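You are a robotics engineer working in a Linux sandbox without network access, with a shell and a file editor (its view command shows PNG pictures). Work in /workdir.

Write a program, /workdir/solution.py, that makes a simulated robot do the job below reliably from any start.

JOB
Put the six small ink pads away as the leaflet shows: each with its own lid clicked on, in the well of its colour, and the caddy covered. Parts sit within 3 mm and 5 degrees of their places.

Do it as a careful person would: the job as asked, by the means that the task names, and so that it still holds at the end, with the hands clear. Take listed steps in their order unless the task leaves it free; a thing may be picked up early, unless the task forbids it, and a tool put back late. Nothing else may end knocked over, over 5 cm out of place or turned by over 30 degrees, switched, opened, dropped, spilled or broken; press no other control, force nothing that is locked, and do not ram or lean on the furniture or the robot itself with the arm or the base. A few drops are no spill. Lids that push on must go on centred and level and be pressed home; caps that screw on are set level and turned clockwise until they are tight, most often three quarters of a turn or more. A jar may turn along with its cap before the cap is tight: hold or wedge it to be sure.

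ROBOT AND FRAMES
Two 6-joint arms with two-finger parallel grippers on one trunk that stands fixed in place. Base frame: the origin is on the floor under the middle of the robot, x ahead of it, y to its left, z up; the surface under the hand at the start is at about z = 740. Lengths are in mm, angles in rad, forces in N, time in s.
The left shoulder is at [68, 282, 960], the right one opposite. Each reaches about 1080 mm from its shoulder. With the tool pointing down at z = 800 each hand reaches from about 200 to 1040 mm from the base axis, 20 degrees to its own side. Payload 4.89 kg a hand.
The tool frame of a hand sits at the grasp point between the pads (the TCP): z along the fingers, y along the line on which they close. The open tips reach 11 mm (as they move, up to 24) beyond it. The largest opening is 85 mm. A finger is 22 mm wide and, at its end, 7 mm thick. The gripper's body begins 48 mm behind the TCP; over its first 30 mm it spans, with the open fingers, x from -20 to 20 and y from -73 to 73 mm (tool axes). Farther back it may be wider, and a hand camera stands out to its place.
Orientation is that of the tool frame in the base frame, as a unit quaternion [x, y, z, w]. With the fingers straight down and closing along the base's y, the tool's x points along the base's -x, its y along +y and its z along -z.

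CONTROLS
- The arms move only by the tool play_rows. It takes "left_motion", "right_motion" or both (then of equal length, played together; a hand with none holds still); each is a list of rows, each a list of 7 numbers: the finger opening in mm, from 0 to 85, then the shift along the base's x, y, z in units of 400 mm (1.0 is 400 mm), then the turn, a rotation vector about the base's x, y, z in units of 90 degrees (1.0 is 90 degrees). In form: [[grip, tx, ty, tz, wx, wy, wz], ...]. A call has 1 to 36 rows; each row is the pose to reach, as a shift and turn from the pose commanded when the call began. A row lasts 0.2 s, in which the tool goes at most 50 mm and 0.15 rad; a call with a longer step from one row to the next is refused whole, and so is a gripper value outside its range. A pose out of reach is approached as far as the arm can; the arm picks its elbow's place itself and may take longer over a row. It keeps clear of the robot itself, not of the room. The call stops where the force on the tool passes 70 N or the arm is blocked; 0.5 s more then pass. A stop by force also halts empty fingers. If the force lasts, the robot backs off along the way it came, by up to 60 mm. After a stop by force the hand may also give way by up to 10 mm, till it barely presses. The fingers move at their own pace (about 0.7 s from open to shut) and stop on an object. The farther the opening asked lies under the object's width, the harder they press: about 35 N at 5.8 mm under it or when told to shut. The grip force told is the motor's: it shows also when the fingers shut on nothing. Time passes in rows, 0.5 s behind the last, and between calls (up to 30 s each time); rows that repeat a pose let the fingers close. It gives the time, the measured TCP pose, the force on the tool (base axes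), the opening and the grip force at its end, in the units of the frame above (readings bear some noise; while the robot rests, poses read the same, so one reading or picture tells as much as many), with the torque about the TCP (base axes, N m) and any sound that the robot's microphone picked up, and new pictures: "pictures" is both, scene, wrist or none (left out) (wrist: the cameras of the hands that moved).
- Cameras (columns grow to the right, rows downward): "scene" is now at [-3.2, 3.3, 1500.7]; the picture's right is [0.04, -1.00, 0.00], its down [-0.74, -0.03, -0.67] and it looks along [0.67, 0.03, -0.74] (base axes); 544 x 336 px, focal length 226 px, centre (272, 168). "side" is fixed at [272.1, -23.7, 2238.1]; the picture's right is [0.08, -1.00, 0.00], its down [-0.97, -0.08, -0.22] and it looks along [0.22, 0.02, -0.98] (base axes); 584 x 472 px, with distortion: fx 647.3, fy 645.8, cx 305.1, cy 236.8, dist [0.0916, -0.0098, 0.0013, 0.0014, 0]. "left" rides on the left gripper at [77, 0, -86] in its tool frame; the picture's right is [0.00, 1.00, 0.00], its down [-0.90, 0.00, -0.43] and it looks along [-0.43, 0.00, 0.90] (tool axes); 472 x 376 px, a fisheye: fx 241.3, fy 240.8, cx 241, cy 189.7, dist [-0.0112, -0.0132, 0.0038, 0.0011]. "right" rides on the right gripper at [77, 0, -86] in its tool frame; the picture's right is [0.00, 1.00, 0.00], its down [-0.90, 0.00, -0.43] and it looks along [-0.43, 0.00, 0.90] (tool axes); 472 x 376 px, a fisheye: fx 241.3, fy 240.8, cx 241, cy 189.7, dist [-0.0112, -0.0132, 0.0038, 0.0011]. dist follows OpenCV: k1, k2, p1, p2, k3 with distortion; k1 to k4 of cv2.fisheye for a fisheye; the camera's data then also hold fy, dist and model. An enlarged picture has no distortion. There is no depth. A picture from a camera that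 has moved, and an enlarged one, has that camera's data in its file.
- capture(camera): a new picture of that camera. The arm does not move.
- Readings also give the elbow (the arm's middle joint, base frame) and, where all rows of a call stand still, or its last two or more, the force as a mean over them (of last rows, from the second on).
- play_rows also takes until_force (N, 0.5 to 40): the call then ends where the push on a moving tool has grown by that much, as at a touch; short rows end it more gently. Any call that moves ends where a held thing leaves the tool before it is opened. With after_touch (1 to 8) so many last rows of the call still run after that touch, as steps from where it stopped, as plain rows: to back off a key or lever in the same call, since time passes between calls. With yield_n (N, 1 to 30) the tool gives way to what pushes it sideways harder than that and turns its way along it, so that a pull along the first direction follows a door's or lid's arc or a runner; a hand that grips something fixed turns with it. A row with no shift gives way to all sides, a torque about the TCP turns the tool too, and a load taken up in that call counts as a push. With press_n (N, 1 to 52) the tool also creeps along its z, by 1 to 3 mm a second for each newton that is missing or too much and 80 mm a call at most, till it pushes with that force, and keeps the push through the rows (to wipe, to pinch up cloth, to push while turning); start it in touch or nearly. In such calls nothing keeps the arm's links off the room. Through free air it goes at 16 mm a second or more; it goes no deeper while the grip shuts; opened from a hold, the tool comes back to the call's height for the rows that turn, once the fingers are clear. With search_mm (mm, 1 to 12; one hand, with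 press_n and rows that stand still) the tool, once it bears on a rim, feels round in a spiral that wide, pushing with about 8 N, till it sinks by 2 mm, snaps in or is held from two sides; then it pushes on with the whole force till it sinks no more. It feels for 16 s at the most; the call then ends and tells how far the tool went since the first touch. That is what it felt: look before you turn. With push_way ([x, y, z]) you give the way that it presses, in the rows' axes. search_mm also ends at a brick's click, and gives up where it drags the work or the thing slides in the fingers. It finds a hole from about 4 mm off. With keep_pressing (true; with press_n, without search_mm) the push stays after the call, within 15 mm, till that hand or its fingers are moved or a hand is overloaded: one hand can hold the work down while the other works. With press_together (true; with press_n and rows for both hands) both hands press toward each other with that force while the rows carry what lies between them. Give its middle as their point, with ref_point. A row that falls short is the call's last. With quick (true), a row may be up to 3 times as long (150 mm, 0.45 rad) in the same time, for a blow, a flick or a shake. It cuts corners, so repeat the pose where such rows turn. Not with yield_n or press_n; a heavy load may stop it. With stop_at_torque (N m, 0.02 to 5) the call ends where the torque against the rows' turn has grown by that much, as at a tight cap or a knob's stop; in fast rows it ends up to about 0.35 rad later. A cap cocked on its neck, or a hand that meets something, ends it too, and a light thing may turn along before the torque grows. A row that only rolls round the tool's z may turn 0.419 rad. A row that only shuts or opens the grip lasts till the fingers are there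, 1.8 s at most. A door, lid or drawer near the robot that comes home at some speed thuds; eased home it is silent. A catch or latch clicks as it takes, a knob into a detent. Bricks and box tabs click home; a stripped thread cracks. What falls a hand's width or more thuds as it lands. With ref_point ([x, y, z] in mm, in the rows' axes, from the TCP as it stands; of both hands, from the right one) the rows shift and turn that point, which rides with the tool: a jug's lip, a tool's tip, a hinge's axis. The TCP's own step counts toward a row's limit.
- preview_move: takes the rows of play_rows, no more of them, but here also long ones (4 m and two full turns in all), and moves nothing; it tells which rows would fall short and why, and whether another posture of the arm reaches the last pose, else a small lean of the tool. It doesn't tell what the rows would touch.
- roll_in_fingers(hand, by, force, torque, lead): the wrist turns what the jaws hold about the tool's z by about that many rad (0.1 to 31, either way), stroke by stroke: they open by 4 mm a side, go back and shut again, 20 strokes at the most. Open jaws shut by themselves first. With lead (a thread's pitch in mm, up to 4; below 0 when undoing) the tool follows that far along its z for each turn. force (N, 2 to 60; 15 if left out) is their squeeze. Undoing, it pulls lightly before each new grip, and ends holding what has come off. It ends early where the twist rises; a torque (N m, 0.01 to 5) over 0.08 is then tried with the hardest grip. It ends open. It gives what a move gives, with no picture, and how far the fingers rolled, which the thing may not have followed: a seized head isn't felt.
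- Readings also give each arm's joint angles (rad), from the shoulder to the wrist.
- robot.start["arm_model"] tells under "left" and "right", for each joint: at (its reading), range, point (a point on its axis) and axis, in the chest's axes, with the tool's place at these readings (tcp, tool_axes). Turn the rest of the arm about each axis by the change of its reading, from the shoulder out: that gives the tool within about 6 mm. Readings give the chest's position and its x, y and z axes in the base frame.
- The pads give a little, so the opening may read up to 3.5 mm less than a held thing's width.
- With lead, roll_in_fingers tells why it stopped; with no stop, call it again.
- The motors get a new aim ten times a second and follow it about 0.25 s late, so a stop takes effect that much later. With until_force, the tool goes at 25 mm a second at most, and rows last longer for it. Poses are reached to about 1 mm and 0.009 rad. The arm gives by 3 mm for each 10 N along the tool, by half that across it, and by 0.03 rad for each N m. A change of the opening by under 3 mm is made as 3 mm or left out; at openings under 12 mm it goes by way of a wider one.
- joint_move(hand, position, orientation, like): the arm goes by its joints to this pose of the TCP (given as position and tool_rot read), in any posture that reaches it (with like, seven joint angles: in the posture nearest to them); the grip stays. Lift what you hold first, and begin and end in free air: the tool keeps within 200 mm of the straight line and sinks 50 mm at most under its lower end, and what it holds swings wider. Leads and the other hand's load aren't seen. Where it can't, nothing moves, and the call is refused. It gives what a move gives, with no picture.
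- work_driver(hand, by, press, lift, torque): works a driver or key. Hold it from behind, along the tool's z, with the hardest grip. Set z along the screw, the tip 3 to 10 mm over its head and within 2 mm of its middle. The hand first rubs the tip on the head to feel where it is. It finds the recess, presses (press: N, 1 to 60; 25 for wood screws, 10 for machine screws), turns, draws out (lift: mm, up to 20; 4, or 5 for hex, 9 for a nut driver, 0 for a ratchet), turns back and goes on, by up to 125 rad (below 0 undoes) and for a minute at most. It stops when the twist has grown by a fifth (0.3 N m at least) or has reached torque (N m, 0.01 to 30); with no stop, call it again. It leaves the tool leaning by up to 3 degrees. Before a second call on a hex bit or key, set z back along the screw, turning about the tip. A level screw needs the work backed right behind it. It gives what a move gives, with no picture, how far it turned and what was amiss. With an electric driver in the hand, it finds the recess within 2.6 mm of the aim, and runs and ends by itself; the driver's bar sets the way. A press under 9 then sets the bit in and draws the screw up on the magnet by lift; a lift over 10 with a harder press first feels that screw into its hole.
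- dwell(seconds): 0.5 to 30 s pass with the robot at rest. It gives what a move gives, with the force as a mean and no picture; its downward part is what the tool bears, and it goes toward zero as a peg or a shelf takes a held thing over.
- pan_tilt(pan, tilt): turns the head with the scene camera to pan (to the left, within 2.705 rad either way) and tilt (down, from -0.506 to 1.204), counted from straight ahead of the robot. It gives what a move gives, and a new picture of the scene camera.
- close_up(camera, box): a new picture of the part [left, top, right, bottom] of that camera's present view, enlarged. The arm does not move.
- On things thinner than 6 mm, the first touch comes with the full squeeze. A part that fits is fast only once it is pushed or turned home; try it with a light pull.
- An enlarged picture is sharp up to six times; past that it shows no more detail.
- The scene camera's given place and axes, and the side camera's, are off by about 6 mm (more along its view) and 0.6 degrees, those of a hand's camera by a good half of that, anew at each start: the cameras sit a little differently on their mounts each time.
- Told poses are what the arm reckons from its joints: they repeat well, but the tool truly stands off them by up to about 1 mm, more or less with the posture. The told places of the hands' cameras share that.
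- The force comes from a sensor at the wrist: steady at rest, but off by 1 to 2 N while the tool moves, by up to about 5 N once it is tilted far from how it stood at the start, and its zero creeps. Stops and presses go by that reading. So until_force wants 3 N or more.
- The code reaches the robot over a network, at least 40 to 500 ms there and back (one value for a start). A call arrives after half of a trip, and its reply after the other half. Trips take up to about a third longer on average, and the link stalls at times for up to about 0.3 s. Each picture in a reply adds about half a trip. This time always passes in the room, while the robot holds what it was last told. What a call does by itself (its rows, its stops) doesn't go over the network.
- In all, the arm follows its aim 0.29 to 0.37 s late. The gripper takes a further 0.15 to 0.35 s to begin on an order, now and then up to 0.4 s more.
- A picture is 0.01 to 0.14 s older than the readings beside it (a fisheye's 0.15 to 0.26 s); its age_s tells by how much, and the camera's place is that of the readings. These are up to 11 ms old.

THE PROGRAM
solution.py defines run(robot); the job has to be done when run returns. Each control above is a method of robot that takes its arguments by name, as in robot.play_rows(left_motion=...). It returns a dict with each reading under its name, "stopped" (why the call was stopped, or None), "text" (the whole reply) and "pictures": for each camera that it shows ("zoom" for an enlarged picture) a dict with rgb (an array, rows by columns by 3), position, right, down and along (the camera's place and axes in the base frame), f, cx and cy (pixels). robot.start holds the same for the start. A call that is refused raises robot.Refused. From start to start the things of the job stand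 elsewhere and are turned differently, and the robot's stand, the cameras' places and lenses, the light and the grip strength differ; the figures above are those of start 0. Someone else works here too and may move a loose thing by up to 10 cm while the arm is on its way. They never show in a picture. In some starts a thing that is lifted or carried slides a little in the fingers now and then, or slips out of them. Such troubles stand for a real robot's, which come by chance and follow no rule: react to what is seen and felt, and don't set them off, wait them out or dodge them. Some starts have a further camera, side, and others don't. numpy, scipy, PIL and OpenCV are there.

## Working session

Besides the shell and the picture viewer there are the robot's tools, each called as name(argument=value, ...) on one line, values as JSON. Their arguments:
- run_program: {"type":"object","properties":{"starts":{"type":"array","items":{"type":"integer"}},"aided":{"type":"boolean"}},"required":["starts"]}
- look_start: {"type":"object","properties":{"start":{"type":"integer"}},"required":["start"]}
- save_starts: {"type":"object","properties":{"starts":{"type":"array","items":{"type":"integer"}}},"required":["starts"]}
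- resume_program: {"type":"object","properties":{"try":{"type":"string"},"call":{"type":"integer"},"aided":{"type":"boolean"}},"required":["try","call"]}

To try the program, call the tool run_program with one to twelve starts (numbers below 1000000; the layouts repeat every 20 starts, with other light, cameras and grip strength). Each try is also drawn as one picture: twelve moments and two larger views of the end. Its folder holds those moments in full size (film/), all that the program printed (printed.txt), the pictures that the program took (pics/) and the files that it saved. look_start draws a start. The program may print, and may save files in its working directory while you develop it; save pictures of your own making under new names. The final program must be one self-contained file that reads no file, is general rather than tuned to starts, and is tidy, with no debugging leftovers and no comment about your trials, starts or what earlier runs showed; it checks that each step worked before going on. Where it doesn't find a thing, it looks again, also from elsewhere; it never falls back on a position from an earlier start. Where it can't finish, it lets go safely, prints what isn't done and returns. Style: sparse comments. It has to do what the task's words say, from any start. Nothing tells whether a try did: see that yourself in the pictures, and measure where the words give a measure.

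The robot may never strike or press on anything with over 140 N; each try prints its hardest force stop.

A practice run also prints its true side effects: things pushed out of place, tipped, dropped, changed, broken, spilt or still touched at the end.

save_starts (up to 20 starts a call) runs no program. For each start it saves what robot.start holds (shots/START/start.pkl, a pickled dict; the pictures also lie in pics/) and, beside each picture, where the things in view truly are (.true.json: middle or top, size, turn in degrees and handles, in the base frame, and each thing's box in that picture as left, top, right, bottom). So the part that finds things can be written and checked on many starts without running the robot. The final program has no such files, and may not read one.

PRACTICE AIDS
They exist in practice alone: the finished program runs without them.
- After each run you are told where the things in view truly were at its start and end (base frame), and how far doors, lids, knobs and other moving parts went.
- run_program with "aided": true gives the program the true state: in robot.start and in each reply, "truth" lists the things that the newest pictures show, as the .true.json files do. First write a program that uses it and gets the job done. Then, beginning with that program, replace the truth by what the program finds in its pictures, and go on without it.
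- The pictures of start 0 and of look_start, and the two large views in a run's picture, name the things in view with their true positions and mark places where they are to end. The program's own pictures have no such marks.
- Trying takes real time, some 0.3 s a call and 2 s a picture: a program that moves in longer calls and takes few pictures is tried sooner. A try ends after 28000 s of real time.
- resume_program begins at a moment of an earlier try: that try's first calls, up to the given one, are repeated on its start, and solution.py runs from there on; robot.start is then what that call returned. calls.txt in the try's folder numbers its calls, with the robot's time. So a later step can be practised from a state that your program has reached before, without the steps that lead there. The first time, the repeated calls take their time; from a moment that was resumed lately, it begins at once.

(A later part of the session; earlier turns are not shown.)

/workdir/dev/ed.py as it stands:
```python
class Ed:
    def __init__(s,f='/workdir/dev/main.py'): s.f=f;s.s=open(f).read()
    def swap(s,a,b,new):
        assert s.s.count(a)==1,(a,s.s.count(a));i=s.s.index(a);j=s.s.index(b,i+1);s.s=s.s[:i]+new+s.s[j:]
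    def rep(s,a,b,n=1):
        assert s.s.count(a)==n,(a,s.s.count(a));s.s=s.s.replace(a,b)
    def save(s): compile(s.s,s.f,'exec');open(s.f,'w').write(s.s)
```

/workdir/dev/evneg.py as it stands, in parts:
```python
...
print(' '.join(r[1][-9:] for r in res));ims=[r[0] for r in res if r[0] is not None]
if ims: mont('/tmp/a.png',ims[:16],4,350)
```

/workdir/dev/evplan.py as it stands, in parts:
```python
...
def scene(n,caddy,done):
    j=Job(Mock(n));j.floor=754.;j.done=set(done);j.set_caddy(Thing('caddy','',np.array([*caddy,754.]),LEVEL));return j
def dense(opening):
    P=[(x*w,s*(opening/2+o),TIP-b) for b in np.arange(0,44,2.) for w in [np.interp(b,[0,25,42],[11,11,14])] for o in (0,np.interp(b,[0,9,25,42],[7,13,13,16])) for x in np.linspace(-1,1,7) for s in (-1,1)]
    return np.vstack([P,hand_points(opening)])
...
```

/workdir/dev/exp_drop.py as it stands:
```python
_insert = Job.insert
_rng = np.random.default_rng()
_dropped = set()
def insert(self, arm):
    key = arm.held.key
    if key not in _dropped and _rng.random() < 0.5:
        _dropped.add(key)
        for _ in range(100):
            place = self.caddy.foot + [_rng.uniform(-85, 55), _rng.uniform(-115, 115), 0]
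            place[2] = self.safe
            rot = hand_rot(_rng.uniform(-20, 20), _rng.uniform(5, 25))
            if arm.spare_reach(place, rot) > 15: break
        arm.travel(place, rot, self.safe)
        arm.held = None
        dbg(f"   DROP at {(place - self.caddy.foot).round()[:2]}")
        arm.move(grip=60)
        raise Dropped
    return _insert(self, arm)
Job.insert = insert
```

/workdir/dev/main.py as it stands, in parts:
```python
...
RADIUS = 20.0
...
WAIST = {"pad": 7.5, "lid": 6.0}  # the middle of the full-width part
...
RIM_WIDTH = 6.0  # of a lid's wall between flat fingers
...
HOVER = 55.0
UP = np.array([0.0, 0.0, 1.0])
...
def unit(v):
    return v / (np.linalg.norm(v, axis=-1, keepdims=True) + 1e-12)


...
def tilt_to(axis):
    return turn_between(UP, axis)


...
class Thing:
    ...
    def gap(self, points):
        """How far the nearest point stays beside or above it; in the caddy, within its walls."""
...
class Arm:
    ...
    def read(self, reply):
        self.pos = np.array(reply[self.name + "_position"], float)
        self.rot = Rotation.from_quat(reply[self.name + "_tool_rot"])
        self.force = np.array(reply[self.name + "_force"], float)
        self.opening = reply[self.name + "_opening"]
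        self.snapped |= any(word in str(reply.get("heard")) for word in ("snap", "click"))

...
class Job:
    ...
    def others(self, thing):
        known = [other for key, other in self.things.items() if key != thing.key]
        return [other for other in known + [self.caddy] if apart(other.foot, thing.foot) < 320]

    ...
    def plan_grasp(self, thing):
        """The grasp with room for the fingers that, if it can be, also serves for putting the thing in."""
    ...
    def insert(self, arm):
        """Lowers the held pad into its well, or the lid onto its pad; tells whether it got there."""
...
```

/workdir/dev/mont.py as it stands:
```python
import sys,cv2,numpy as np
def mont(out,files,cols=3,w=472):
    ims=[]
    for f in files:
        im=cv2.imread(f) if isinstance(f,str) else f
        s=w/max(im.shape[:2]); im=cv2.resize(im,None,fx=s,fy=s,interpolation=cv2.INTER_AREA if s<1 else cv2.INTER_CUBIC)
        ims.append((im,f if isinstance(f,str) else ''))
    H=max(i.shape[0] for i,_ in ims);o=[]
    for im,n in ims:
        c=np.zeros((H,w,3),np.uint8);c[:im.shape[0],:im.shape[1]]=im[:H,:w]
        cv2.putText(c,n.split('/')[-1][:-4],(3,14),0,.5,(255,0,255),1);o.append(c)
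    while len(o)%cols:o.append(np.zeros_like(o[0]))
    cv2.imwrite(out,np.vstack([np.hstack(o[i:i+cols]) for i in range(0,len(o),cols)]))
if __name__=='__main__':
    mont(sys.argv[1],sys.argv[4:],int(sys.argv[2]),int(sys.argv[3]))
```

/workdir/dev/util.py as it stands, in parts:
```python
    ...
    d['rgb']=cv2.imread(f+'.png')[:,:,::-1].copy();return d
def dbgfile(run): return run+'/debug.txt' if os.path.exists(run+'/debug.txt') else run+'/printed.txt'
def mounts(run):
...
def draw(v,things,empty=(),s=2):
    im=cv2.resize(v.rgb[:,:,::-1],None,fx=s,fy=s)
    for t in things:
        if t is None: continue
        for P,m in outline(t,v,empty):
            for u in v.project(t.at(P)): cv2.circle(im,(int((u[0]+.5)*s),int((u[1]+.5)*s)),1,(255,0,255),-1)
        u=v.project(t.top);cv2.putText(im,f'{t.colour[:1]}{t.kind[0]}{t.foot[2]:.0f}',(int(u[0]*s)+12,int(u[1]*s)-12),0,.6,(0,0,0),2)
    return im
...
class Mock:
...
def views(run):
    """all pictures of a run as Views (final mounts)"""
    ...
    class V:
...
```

```bash
cd /workdir && python - <<'P'
import sys; sys.path.insert(0,'dev')
from ed import Ed
e=Ed()
e.rep('''        for side in (-1, 1):
            yield 0, (3, side * (RADIUS - RIM_WIDTH / 2), -3.5), RIM_WIDTH, 25
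''','''        for lean, side in product((0, -min(tilt, 30), min(tilt, 30)), (-1, 1)):
            yield lean, (2 * np.copysign(1, lean), side * (RADIUS - RIM_WIDTH / 2), -4), RIM_WIDTH, 25
''')
e.rep("hover = pos + HOVER * (body.axis if body.tilt < 25 or width == RIM_WIDTH else UP)","hover = pos + HOVER * (rot.apply(-UP) if width == RIM_WIDTH else body.axis if body.tilt < 25 else UP)")
e.rep("            quarters = arm.quarters\n","            by_rim = arm.width == RIM_WIDTH\n            quarters = 2 if by_rim else arm.quarters\n")
e.rep("if quarters and arm.width > RIM_WIDTH:","if quarters and not by_rim:")
e.save()
P
python - <<'P'
import sys; sys.path.insert(0,'/workdir/dev')
from evplan import *
def lid(c,mid,ax,kind='lid'):
    ax=unit(np.array(ax,float));return Thing(kind,c,np.array(mid)-ax*WAIST[kind],tilt_to(ax))
more=[(scene(8,(815,-49),pads),lid('purple',[870.7,31.3,776.4],[-.39,-.4,-.83])),
(scene(4,(755,-8),pads),lid('purple',[700,-89,776.4],[.39,.4,-.83]))]
for j,t in more:
    for k in range(2):
        g=j.plan_grasp(t)
        r=min((o.gap(g.pos+g.rot.apply(dense(g.opening))),str(o)) for o in j.others(t))
        print(t,g.arm.name,g.rot.as_euler('ZYX',degrees=True).round(),g.width,g.opening,g.rot.inv().apply(t.waist-g.pos).round(),round(float(r[0]),1),r[1]);j.snagged.append(g.rot)
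P
sed -i 's/_rng.random() < 0.5/_rng.random() < (0.25 if key[0] == "pad" else 0.45)/' dev/exp_drop.py
cat >> dev/exp_drop.py <<'P'
_attempt = Job.attempt
_count = Counter()
def attempt(self, key):
    _count[key] += 1
    if _count[key] > 8 or _count["trouble"]: raise SystemExit_
    try: return _attempt(self, key)
    except Trouble:
        _count["trouble"] += 1
        raise
class SystemExit_(Exception): pass
Job.attempt = attempt
_put_all = Job.put_all
def put_all(self):
    with suppress(SystemExit_): _put_all(self)
Job.put_all = put_all
P
cat > dev/b2.sh <<'P'
#!/bin/bash
for R in "$@"; do bash dev/brief.sh $R | sed -E 's/ n\.[0-9]+\.*//g; s/\[dropped near [^]]*\] opening [0-9.]+\]//g; s/ ?\[final[^]]*\]\]//g; s/ axis / /g; s/ match / /g; s/fallen [a-z]+ [a-z]+ //g; s/\[snag at \[[^]]* (-?[0-9.]+) *\]\]/X\1/g; s/ \| [a-z][PL]: s[0-9]* T-?[0-9.]+[lr]-?[0-9]*( P[0-9]+[TF]( s P[0-9]+T)?)? s( \||$)/ ok\3/g; s/\.\.+/./g; s/mmm+//' | cut -c1-2600; done
P
cat dev/main.py dev/exp_drop.py > solution.py
```

```text
purple lid left [ 164.   17. -145.] 6.0 16.0 [ 4. 17. 25.] 3.2 caddy
purple lid left [-173.    4. -156.] 6.0 16.0 [ 4. 17. 25.] 1.0 caddy
purple lid right [164. -17. 145.] 6.0 16.0 [ -4. -17.  25.] 3.0 caddy
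purple lid left [ -85.   24. -155.] 6.0 16.0 [ 1. 17. 22.] 3.7 caddy
```

run_program(starts=[41,43,44,48,50,52], aided=true)

```text
start 41: the program ran to its end; ended at 729 s after 403 calls; force stops 0; side effects: none; picture: runs/025_start41/film.png
truly, at the start (base frame, mm): ink caddy middle [870.0, 0.0, 768.0], turned -90.0 degrees; small ink pad middle [772.0, 246.0, 759.0], turned -18.0 degrees; small ink pad middle [896.0, 210.0, 759.0], turned 43.0 degrees; small ink pad middle [970.0, 329.0, 759.0], turned -115.0 degrees; small ink pad middle [833.0, 200.0, 759.0], turned -96.0 degrees; small ink pad middle [820.0, 366.0, 759.0], turned 100.0 degrees; small ink pad middle [608.0, 123.0, 751.0], turned 166.0 degrees; caddy cover middle [880.0, -275.0, 764.0], turned -90.0 degrees; small ink lid middle [572.0, -7.0, 746.0], turned 18.0 degrees; small ink lid middle [705.0, 389.0, 754.0], turned 71.0 degrees; small ink lid middle [646.0, -225.0, 754.0], turned -102.0 degrees; small ink lid middle [629.0, -331.0, 751.0], turned 133.0 degrees; small ink lid middle [755.0, -308.0, 754.0], turned 136.0 degrees; small ink lid middle [695.0, -155.0, 754.0], turned 95.0 degrees; brown project board middle [810.0, 0.0, 744.0], turned -90.0 degrees
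truly, at the end (base frame, mm): ink caddy middle [873.0, 1.0, 768.0], turned -90.0 degrees; small ink pad middle [772.0, 246.0, 759.0], turned -18.0 degrees; small ink pad middle [896.0, 210.0, 759.0], turned 43.0 degrees; small ink pad middle [970.0, 329.0, 759.0], turned -115.0 degrees; small ink pad middle [820.0, -80.0, 781.0], turned -89.0 degrees; small ink pad middle [841.0, 0.0, 765.0], turned 100.0 degrees; small ink pad middle [841.0, -63.0, 765.0], turned 19.0 degrees; caddy cover middle [880.0, -275.0, 764.0], turned -90.0 degrees; small ink lid middle [572.0, -7.0, 746.0], turned 18.0 degrees; small ink lid middle [705.0, 389.0, 754.0], turned 71.0 degrees; small ink lid middle [646.0, -225.0, 754.0], turned -102.0 degrees; small ink lid middle [629.0, -331.0, 751.0], turned 133.0 degrees; small ink lid middle [755.0, -308.0, 754.0], turned 136.0 degrees; small ink lid middle [695.0, -155.0, 754.0], turned 95.0 degrees; folded teal t-shirt middle [745.0, -582.0, 771.0], turned -89.0 degrees; folded teal t-shirt middle [748.0, -578.0, 750.0], turned -91.0 degrees
purple pad: slipped out of the fingers
green pad: slipped out of the fingers
Not done: green pad, yellow pad, orange pad, red pad, purple lid, blue lid, green lid, yellow lid, orange lid, red lid, cover

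start 43: the program ran to its end; ended at 554 s after 280 calls; force stops 0; side effects: none; picture: runs/025_start43/film.png
truly, at the start (base frame, mm): ink caddy middle [822.0, 0.0, 768.0], turned -90.0 degrees; small ink pad middle [835.0, 422.0, 759.0], turned -174.0 degrees; small ink pad middle [727.0, 173.0, 759.0], turned -54.0 degrees; small ink pad middle [930.0, 312.0, 759.0], turned 72.0 degrees; small ink pad middle [806.0, 174.0, 759.0], turned 125.0 degrees; small ink pad middle [783.0, 247.0, 759.0], turned 10.0 degrees; small ink pad middle [599.0, 325.0, 759.0], turned 64.0 degrees; caddy cover middle [832.0, -275.0, 764.0], turned -90.0 degrees; small ink lid middle [589.0, -332.0, 753.0], turned 85.0 degrees; small ink lid middle [621.0, 158.0, 754.0], turned -168.0 degrees; small ink lid middle [581.0, -149.0, 751.0], turned 6.0 degrees; small ink lid middle [554.0, -83.0, 746.0], turned 85.0 degrees; small ink lid middle [671.0, -253.0, 754.0], turned -135.0 degrees; small ink lid middle [531.0, 128.0, 746.0], turned -137.0 degrees; brown project board middle [761.0, -1.0, 744.0], turned -90.0 degrees; folded teal t-shirt middle [695.0, -582.0, 771.0], turned -89.0 degrees
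truly, at the end (base frame, mm): ink caddy middle [821.0, 0.0, 768.0], turned -90.0 degrees; small ink pad middle [854.0, 65.0, 765.0], turned -134.0 degrees; small ink pad middle [854.0, 0.0, 765.0], turned -53.0 degrees; small ink pad middle [855.0, -64.0, 765.0], turned 32.0 degrees; small ink pad middle [788.0, 64.0, 765.0], turned 165.0 degrees; small ink pad middle [789.0, -1.0, 765.0], turned -49.0 degrees; small ink pad middle [789.0, -64.0, 765.0], turned 25.0 degrees; caddy cover middle [833.0, -275.0, 764.0], turned -90.0 degrees; small ink lid middle [589.0, -332.0, 753.0], turned 85.0 degrees; small ink lid middle [621.0, 158.0, 754.0], turned -168.0 degrees; small ink lid middle [581.0, -149.0, 751.0], turned 6.0 degrees; small ink lid middle [554.0, -83.0, 746.0], turned 85.0 degrees; small ink lid middle [671.0, -253.0, 754.0], turned -135.0 degrees; small ink lid middle [768.0, 88.0, 781.0], turned -143.0 degrees; folded teal t-shirt middle [695.0, -582.0, 771.0], turned -89.0 degrees; folded teal t-shirt middle [698.0, -578.0, 750.0], turned -91.0 degrees
purple lid: slipped out of the fingers
Not done: purple lid, blue lid, green lid, yellow lid, orange lid, red lid, cover

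start 44: the program ran to its end; ended at 767 s after 456 calls; force stops 0; side effects: none; picture: runs/025_start44/film.png
truly, at the start (base frame, mm): ink caddy middle [820.0, -50.0, 768.0], turned -90.0 degrees; small ink pad middle [881.0, 209.0, 759.0], turned 139.0 degrees; small ink pad middle [809.0, 144.0, 759.0], turned 32.0 degrees; small ink pad middle [810.0, 387.0, 757.0], turned 30.0 degrees; small ink pad middle [738.0, 159.0, 759.0], turned -170.0 degrees; small ink pad middle [747.0, 386.0, 758.0], turned -82.0 degrees; small ink pad middle [616.0, 154.0, 759.0], turned 176.0 degrees; caddy cover middle [793.0, -308.0, 764.0], turned 83.0 degrees; small ink lid middle [545.0, -360.0, 746.0], turned -133.0 degrees; small ink lid middle [583.0, -94.0, 752.0], turned 53.0 degrees; small ink lid middle [632.0, -18.0, 754.0], turned -78.0 degrees; small ink lid middle [647.0, 84.0, 754.0], turned 120.0 degrees; small ink lid middle [650.0, -410.0, 754.0], turned -90.0 degrees; small ink lid middle [597.0, -276.0, 754.0], turned 75.0 degrees; folded teal t-shirt middle [695.0, -632.0, 771.0], turned -89.0 degrees; folded teal t-shirt middle [698.0, -628.0, 750.0], turned -91.0 degrees
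truly, at the end (base frame, mm): ink caddy middle [826.0, -57.0, 768.0], turned -92.0 degrees; small ink pad middle [861.0, 7.0, 765.0], turned -177.0 degrees; small ink pad middle [859.0, -58.0, 765.0], turned 26.0 degrees; small ink pad middle [856.0, -121.0, 765.0], turned 82.0 degrees; small ink pad middle [795.0, 8.0, 765.0], turned -130.0 degrees; small ink pad middle [793.0, -56.0, 765.0], turned 6.0 degrees; small ink pad middle [791.0, -119.0, 765.0], turned -176.0 degrees; caddy cover middle [827.0, -57.0, 799.0], turned 88.0 degrees; small ink lid middle [861.0, 7.0, 775.0], turned -132.0 degrees; small ink lid middle [859.0, -58.0, 775.0], turned 52.0 degrees; small ink lid middle [856.0, -121.0, 775.0], turned -79.0 degrees; small ink lid middle [795.0, 8.0, 775.0], turned 120.0 degrees; small ink lid middle [793.0, -56.0, 775.0], turned 173.0 degrees; small ink lid middle [791.0, -119.0, 775.0], turned 0.0 degrees; folded teal t-shirt middle [695.0, -632.0, 771.0], turned -89.0 degrees; folded teal t-shirt middle [698.0, -628.0, 750.0], turned -91.0 degrees
purple pad: slipped out of the fingers
purple lid: slipped out of the fingers
blue lid: slipped out of the fingers
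yellow lid: slipped out of the fingers
All pads are put away and the caddy is covered.

start 48: the program ran to its end; ended at 784 s after 431 calls; force stops 0; side effects: none; picture: runs/025_start48/film.png
truly, at the start (base frame, mm): ink caddy middle [815.0, -39.0, 768.0], turned -91.0 degrees; small ink pad middle [938.0, 336.0, 757.0], turned 61.0 degrees; small ink pad middle [762.0, 117.0, 759.0], turned -119.0 degrees; small ink pad middle [763.0, 398.0, 758.0], turned 93.0 degrees; small ink pad middle [842.0, 125.0, 759.0], turned 163.0 degrees; small ink pad middle [836.0, 390.0, 759.0], turned 178.0 degrees; small ink pad middle [676.0, 202.0, 759.0], turned -73.0 degrees; caddy cover middle [822.0, -314.0, 764.0], turned -91.0 degrees; small ink lid middle [606.0, -265.0, 754.0], turned -89.0 degrees; small ink lid middle [584.0, -172.0, 754.0], turned -75.0 degrees; small ink lid middle [675.0, -439.0, 754.0], turned 110.0 degrees; small ink lid middle [635.0, 98.0, 754.0], turned -163.0 degrees; small ink lid middle [606.0, -400.0, 754.0], turned -114.0 degrees; small ink lid middle [509.0, 48.0, 746.0], turned -160.0 degrees; brown project board middle [755.0, -39.0, 744.0], turned -91.0 degrees
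truly, at the end (base frame, mm): ink caddy middle [814.0, -47.0, 768.0], turned -91.0 degrees; small ink pad middle [847.0, 18.0, 765.0], turned -117.0 degrees; small ink pad middle [848.0, -47.0, 765.0], turned -68.0 degrees; small ink pad middle [846.0, -111.0, 765.0], turned 142.0 degrees; small ink pad middle [782.0, 18.0, 765.0], turned 120.0 degrees; small ink pad middle [781.0, -45.0, 765.0], turned 177.0 degrees; small ink pad middle [781.0, -111.0, 765.0], turned -78.0 degrees; caddy cover middle [815.0, -47.0, 799.0], turned -91.0 degrees; small ink lid middle [847.0, 18.0, 775.0], turned -89.0 degrees; small ink lid middle [848.0, -47.0, 775.0], turned -77.0 degrees; small ink lid middle [846.0, -111.0, 775.0], turned 109.0 degrees; small ink lid middle [782.0, 18.0, 775.0], turned 7.0 degrees; small ink lid middle [781.0, -45.0, 775.0], turned -20.0 degrees; small ink lid middle [781.0, -111.0, 775.0], turned -160.0 degrees; folded teal t-shirt middle [695.0, -632.0, 771.0], turned -89.0 degrees; folded teal t-shirt middle [698.0, -628.0, 750.0], turned -91.0 degrees
green pad: slipped out of the fingers
red pad: slipped out of the fingers
blue lid: slipped out of the fingers
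green lid: slipped out of the fingers
All pads are put away and the caddy is covered.

start 50: the program ran to its end; ended at 871 s after 448 calls; force stops 0; side effects: none; picture: runs/025_start50/film.png
truly, at the start (base frame, mm): ink caddy middle [877.0, 16.0, 768.0], turned -91.0 degrees; small ink pad middle [923.0, 303.0, 759.0], turned -180.0 degrees; small ink pad middle [920.0, 224.0, 759.0], turned -113.0 degrees; small ink pad middle [777.0, 280.0, 759.0], turned 130.0 degrees; small ink pad middle [840.0, 169.0, 759.0], turned 123.0 degrees; small ink pad middle [843.0, 380.0, 759.0], turned 154.0 degrees; small ink pad middle [675.0, 273.0, 759.0], turned 57.0 degrees; caddy cover middle [910.0, -316.0, 764.0], turned 164.0 degrees; small ink lid middle [666.0, -188.0, 754.0], turned -125.0 degrees; small ink lid middle [551.0, 5.0, 746.0], turned 60.0 degrees; small ink lid middle [589.0, -118.0, 746.0], turned -28.0 degrees; small ink lid middle [576.0, 119.0, 746.0], turned -39.0 degrees; small ink lid middle [731.0, -354.0, 754.0], turned -70.0 degrees; small ink lid middle [733.0, -176.0, 754.0], turned 117.0 degrees
truly, at the end (base frame, mm): ink caddy middle [876.0, 12.0, 768.0], turned -91.0 degrees; small ink pad middle [910.0, 75.0, 765.0], turned -179.0 degrees; small ink pad middle [909.0, 11.0, 765.0], turned -113.0 degrees; small ink pad middle [908.0, -53.0, 765.0], turned 80.0 degrees; small ink pad middle [843.0, 75.0, 765.0], turned -177.0 degrees; small ink pad middle [843.0, 11.0, 765.0], turned 153.0 degrees; small ink pad middle [843.0, -52.0, 765.0], turned 17.0 degrees; caddy cover middle [877.0, 11.0, 799.0], turned 89.0 degrees; small ink lid middle [910.0, 75.0, 775.0], turned -125.0 degrees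; small ink lid middle [909.0, 11.0, 775.0], turned 68.0 degrees; small ink lid middle [908.0, -53.0, 775.0], turned 125.0 degrees; small ink lid middle [843.0, 75.0, 775.0], turned -40.0 degrees; small ink lid middle [843.0, 11.0, 775.0], turned -107.0 degrees; small ink lid middle [843.0, -52.0, 775.0], turned 117.0 degrees; folded teal t-shirt middle [745.0, -582.0, 771.0], turned -89.0 degrees; folded teal t-shirt middle [748.0, -578.0, 750.0], turned -91.0 degrees
yellow pad: slipped out of the fingers
yellow pad: slipped out of the fingers
blue lid: slipped out of the fingers
yellow lid: slipped out of the fingers
All pads are put away and the caddy is covered.

start 52: the program ran to its end; ended at 521 s after 351 calls; force stops 0; side effects: none; picture: runs/025_start52/film.png
truly, at the start (base frame, mm): ink caddy middle [870.0, 50.0, 768.0], turned -90.0 degrees; small ink pad middle [857.0, 363.0, 759.0], turned 26.0 degrees; small ink pad middle [801.0, 233.0, 759.0], turned 179.0 degrees; small ink pad middle [764.0, 315.0, 759.0], turned -119.0 degrees; small ink pad middle [912.0, 205.0, 759.0], turned -4.0 degrees; small ink pad middle [937.0, 391.0, 759.0], turned -163.0 degrees; small ink pad middle [587.0, 334.0, 751.0], turned 57.0 degrees; caddy cover middle [880.0, -225.0, 764.0], turned -90.0 degrees; small ink lid middle [750.0, -126.0, 754.0], turned 34.0 degrees; small ink lid middle [678.0, 102.0, 754.0], turned -173.0 degrees; small ink lid middle [649.0, -84.0, 754.0], turned 2.0 degrees; small ink lid middle [747.0, -9.0, 754.0], turned 178.0 degrees; small ink lid middle [630.0, -204.0, 751.0], turned 48.0 degrees; small ink lid middle [635.0, 185.0, 753.0], turned -44.0 degrees; brown project board middle [810.0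, 50.0, 744.0], turned -90.0 degrees; folded teal t-shirt middle [745.0, -532.0, 771.0], turned -89.0 degrees
truly, at the end (base frame, mm): ink caddy middle [871.0, 52.0, 768.0], turned -90.0 degrees; small ink pad middle [920.0, 126.0, 772.0], turned 20.0 degrees; small ink pad middle [904.0, 51.0, 765.0], turned 179.0 degrees; small ink pad middle [904.0, -12.0, 765.0], turned -38.0 degrees; small ink pad middle [837.0, 115.0, 765.0], turned -100.0 degrees; small ink pad middle [838.0, 51.0, 765.0], turned -163.0 degrees; small ink pad middle [838.0, -13.0, 765.0], turned 52.0 degrees; caddy cover middle [880.0, -225.0, 764.0], turned -90.0 degrees; small ink lid middle [750.0, -126.0, 754.0], turned 34.0 degrees; small ink lid middle [678.0, 102.0, 754.0], turned -173.0 degrees; small ink lid middle [649.0, -84.0, 754.0], turned 2.0 degrees; small ink lid middle [747.0, -9.0, 754.0], turned 178.0 degrees; small ink lid middle [630.0, -204.0, 751.0], turned 48.0 degrees; small ink lid middle [634.0, 185.0, 752.0], turned -43.0 degrees; folded teal t-shirt middle [745.0, -532.0, 771.0], turned -89.0 degrees; folded teal t-shirt middle [748.0, -528.0, 750.0], turned -91.0 degrees
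green pad: slipped out of the fingers
green pad: slipped out of the fingers
yellow pad: slipped out of the fingers
red pad: slipped out of the fingers
Not done: red pad, purple lid, blue lid, green lid, yellow lid, orange lid, red lid, cover
```

```bash
cd /workdir && bash dev/b2.sh runs/025_start{41,43,44,48,50,52} | grep -v "^Not\|^All" | sed 's/ready:[^|]*|//' | cut -c1-1300
```

```text
== runs/025_start41
 pP: s [DROP at [-66. -12.]]  | pP:. [#44 [908.7 -4.5 775.4] [ 0.77 -0.54 -0.34] 0.69] D-1 D0(3.1) ok | bP: s T1.0l s | gP: s [DROP at [-54. -75.]]  | gP:. [#64 no green pad]. s39 s46 X21.6 | gP:. [#85 [989.3 -57.4 769. ] [ 0.17 -0.98 -0.12] 0.36]. [#89 no green pad]. s39 s40 X19.3 | gP:. [#111 [1010.4 -59. 772.3] [-0.05 0.94 0.33] 0.38]. [#115 no green pad]. s39 s10 s37 s29 [#132 no green pad]. [#144 [991.6 12.7 764.1] [-0.77 0.02 -0.64] 0.47]. s39 s45 X20. | gP:. [#162 no green pad]. [#172 [990.8 -2.1 765.3] [-0.76 0.22 -0.61] 0.52]. s39 s47 X16.9 | gP:. [#188 [1012.4 -60.2 771.9] [-0.46 -0.88 -0.08] 0.37]. [#191 no green pad]. s39 s47 X10.1 | gP:. s52 shut46.5 | gP:. s52 shut46.9
== runs/025_start43
 bP: s shut30.4 | bP:. s T0.3l s ok | yP: s T-0.2l-40 s ok | rP: s T0.4l40 s | pL: s [DROP at [-52. 86.]]  | pL:. [#67 [766.9 87.3 781.1] [-0.62 0.76 -0.17] 0.54] X13.3 | pL: [#74 [767.4 86.9 780.7] [-0.63 0.75 -0.18] 0.54] X25.8 | pL:. [#80 [767. 86.8 781. ] [-0.6 0.78 -0.19] 0.54] X24.3 | pL:. [#85 [766.2 86.9 781.2] [-0.63 0.77 -0.14] 0.52] X13.6 | pL:. [#93 [767.5 87. 782.4] [ 0.59 -0.77 0.25] 0.54] X22.3 | pL:. [#98 [767.9 86.6 781.3] [-0.52 0.83 -0.19] 0.54] X9.5 | pL:. [#106 [767.9 88.5 781.9] [-0.48 0.84 -0.26] 0.53] X8.
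== runs/025_start44
 pP: s [DROP at [ -16. -111.]]  | pP:. [#43 [ 802.2 -186. 769.1] [ 0.06 -0.88 -0.46] 0.62] D-2 D1 D0 ok | bP: s23 T-0.0l s ok | yP: s22 T-0.4l-35 s ok | rP:. s T0.5l40 s | pL: s [DROP at [38. 29.]]  | pL: [#72 [873.9 -19.5 778.6] [ 0.6 -0.22 -0.77] 0.77] shut1.5 | pL: [#79 [878.7 -19.8 776.6] [ 0.51 0.05 -0.86] 0.78] shut2.4 D2 | pL: D2 D1(2.5) D0 | pL: s target6 T2.5r P21F s P29T s | bL: s [DROP at [-19. 82.]]  | bL:. s29 T1.4l P18T s | gL: s target3 T1.7l P18T s | yL: s [DROP at [-13. -24.]]  | yL:. s35 target5 T1.6r P18T s ok | rL: s target3 T1.8r P17T s | C: K s T0.1 s [cover off [ 0.9 -1.4 -0.6] tilt 0.0]
== runs/025_start48
 bP: s T-0.4l s | gP: s [DROP at [38. 87.]]  | gP:. s T0.5l40 s ok | oP: s T-0.1l s | rP: s19 D0 | rP: s [DROP at [-15. 44.]]  | rP:. [#67 [819.1 -26.1 782.1] [ 0.57 -0.41 -0.71] 0.62] D-2 D1 D0 ok | pL: s T1.7l P13T s | bL: s [DROP at [ 13. -105.]]  | bL:. s T1.5r P15T s | gL: s [DROP at [ 8. -4.]]  | gL:. [#86 [817.3 -67.6 766.6] [-0. 0.02 -1. ] 0.73] D-2 D1 D0 ok | yL: s T1.4r P21T s ok | rL: s T1.7r P20T s | C: K s T0.4 s [cover off [ 0.5 -1.7 -0.5] tilt 0.0]
== runs/025_start50
 bP: s s slid4/0.2 T-0.1l s ok | yP: s [DROP at [ 8. -110.]]  | yP:. [#52 [ 879.9 -164.5 762.9] [ 0.03 0.06 -1. ] 0.83]  | yP:. s T0.8r50 s | oP:. [#66 [989.9 -47.7 760.7] [ 0.78 -0.02 0.62] 0.45]. [#73 [986.3 -34.4 761.1] [-0.82 0.05 -0.57] 0.45]. s T0.1l s ok | pL: s T1.7l P22T s | bL: s [DROP at [ 28. -65.]]  | bL: [#94 [909.3 -48.8 774.6] [0.03 0.03 1. ] 0.53] s T1.7r P13T s ok | yL: s [DROP at [-14. 42.]]  | yL:. [#108 [878.8 43.9 767.8] [ 0. 0.04 -1. ] 0.74] X13.1 | yL:. [#115 [878.5 44.2 768.4] [-0.04 0.01 -1. ] 0.75] D2(3.3) shut38.7 D1 D0 ok | oL: s T1.2r10 P17T s ok | C: K s fixed3/0.92 T2.3 s(0.4,1.00,0.75) [cover off [ 0.5 0.9 -0.7] tilt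 0.0]
== runs/025_start52
 pP: s T4.4l-5 T5.5l-5 T1.1l-5 s ok | gP:. s [DROP at [ -8. 114.]]  | gP:. [#57 [842.5 221.5 763.1] [ 0. 0.01 -1. ] 0.81] D2 [early touch 4.7 [-0.7 -0.2 -1.5]] D1(3.9) D0 | gP: s slid4/0.8  | gP:. s T0.6l35 s | yP: s T4.6l-5 T4.7l-5 T4.6l-5 T4.7l-5 T4.8l-5 T10.0l-5 T4.6l-5 T4.6l-5 T10.3l-5 T4.5l-5 T4.7l-5 T10.4l-5 T10.8l-5 T9.1l-5 T10.4l-5  | yP:. s17 T0.2r50 s ok | rP: s [DROP at [27. 83.]]  | rP:. s X15.8 | rP:. s X20.1 | rP:. s X16.9 | rP:. s X15.9 | rP:. s X20.9 | rP:. s X16.9 | rP:. s X13.8
```

```bash
cd /workdir; sed -n '/^purple pad/,/^blue pad/p;/^yellow pad/,/^orange pad/p' runs/025_start52/debug.txt | grep -v sighted | cut -c1-110 | head -48; grep mount runs/025_start52/debug.txt | sed 's/\[[0-9]*\] *//g'; python - <<'P'
import sys; sys.path.insert(0,'/workdir/dev')
from util import *
R='runs/025_start52';V=views(R);t=open(R+'/debug.txt').read()
t=t[t.index('\nyellow pad'):];ns=[int(n) for n in re.findall(r'\[(\d+)\]   in hand',t)][:4];print(ns)
mont('/tmp/a.png',[draw(V[n],[],s=1) for n in ns],4,360)
P
```

```text
purple pad
   [37]   saw purple pad at [586.6 334.  739.2] tilt 0.1 hue 275
   shut 40.0
   [38]   in hand [0.72 0.39 0.13] tilt 0.6 -> [0.06 0.53 0.48]
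   target off [-0.22  0.24  0.35]
   touch [-0.01 -0.19  4.43] for [0. 0.] yaw -5 left True
   touch [ 0.69 -0.23  5.53] for [0.75 0.25] yaw -5 left True
   touch [-0.54  0.12  1.13] for [-0.75  0.25] yaw -5 left True
   [39]   saw purple pad at [837.  -14.5 753.5] tilt 0.1 hue 275
blue pad
yellow pad
   [69]   saw yellow pad at [763.6 314.6 747.8] tilt 0.4 hue 46
   shut 39.7
   [70]   target off [-0.34 -0.4   0.15]
   touch [ 0.1  -0.2   4.56] for [-0.27  0.06] yaw -5 left True
   touch [-1.09 -0.31  4.66] for [-0.77  0.06] yaw -5 left True
   touch [-0.75  0.32  4.56] for [-0.52  0.56] yaw -5 left True
   [71]   target off [ 0.03 -0.08 -0.13]
   touch [ 0.48 -0.29  4.73] for [0.48 0.31] yaw -5 left True
   touch [0.   0.72 4.82] for [0.23 0.81] yaw -5 left True
   touch [ 0.82  0.59 10.02] for [1.23 0.31] yaw -5 left True
   [72]   target off [0.24 0.39 0.13]
   touch [-0.62  0.33  4.57] for [-1.77  0.31] yaw -5 left True
   touch [-1.8   0.02  4.57] for [-1.77  0.31] yaw -5 left True
   touch [ 0.84 -0.25 10.27] for [ 1.48 -0.19] yaw -5 left True
   [73]   target off [-0.08  0.24  0.07]
   touch [-0.75 -0.73  4.53] for [-0.52 -0.94] yaw -5 left True
   touch [-0.89  0.64  4.73] for [-1.52  1.06] yaw -5 left True
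   touch [ 1.07  0.38 10.43] for [1.73 0.06] yaw -5 left True
   [74]   target off [0.21 0.15 0.04]
   touch [ 1.09 -0.01 10.76] for [ 1.98 -0.19] yaw -5 left True
   touch [-1.65  0.35  9.06] for [-2.02  0.81] yaw -5 left True
   touch [ 0.39 -1.18 10.36] for [ 0.23 -1.19] yaw -5 left True
   dropped near [903. -14. 850.] opening 30.1
yellow pad
   [78]   [79]   [80]   saw yellow pad at [909.2 -17.1 759.6] tilt 16.6 hue 44
   shut 40.0
   [81]   in hand [ 0.06  0.3  -0.8 ] tilt 0.8 -> [-0.12 -0.04 -0.58]
   target off [ 0.    0.71 -0.07]
   touch [0.17 0.39 0.19] for [0. 0.] yaw 50 right True
   [82]   saw yellow pad at [903.5 -13.1 753.7] tilt 0.4 hue 45
orange pad
   left mount [-1.46, 0.47, 2.72, 0.66, -0.71, -6.78] caddy [869.8  49.5 753.6] 0.1 share 0.89
   right mount [2.85, 2.96, -1.24, 6.85, -1.81, -0.02] caddy [870.2  49.5 753.9] -0.1 share 0.88
final left mount [-1.47, 0.6, 2.58, 0.85, -0.72, -6.75]
final right mount [2.85, 2.81, -1.1, 6.55, -1.81, 0.16]
[81, 84]
```

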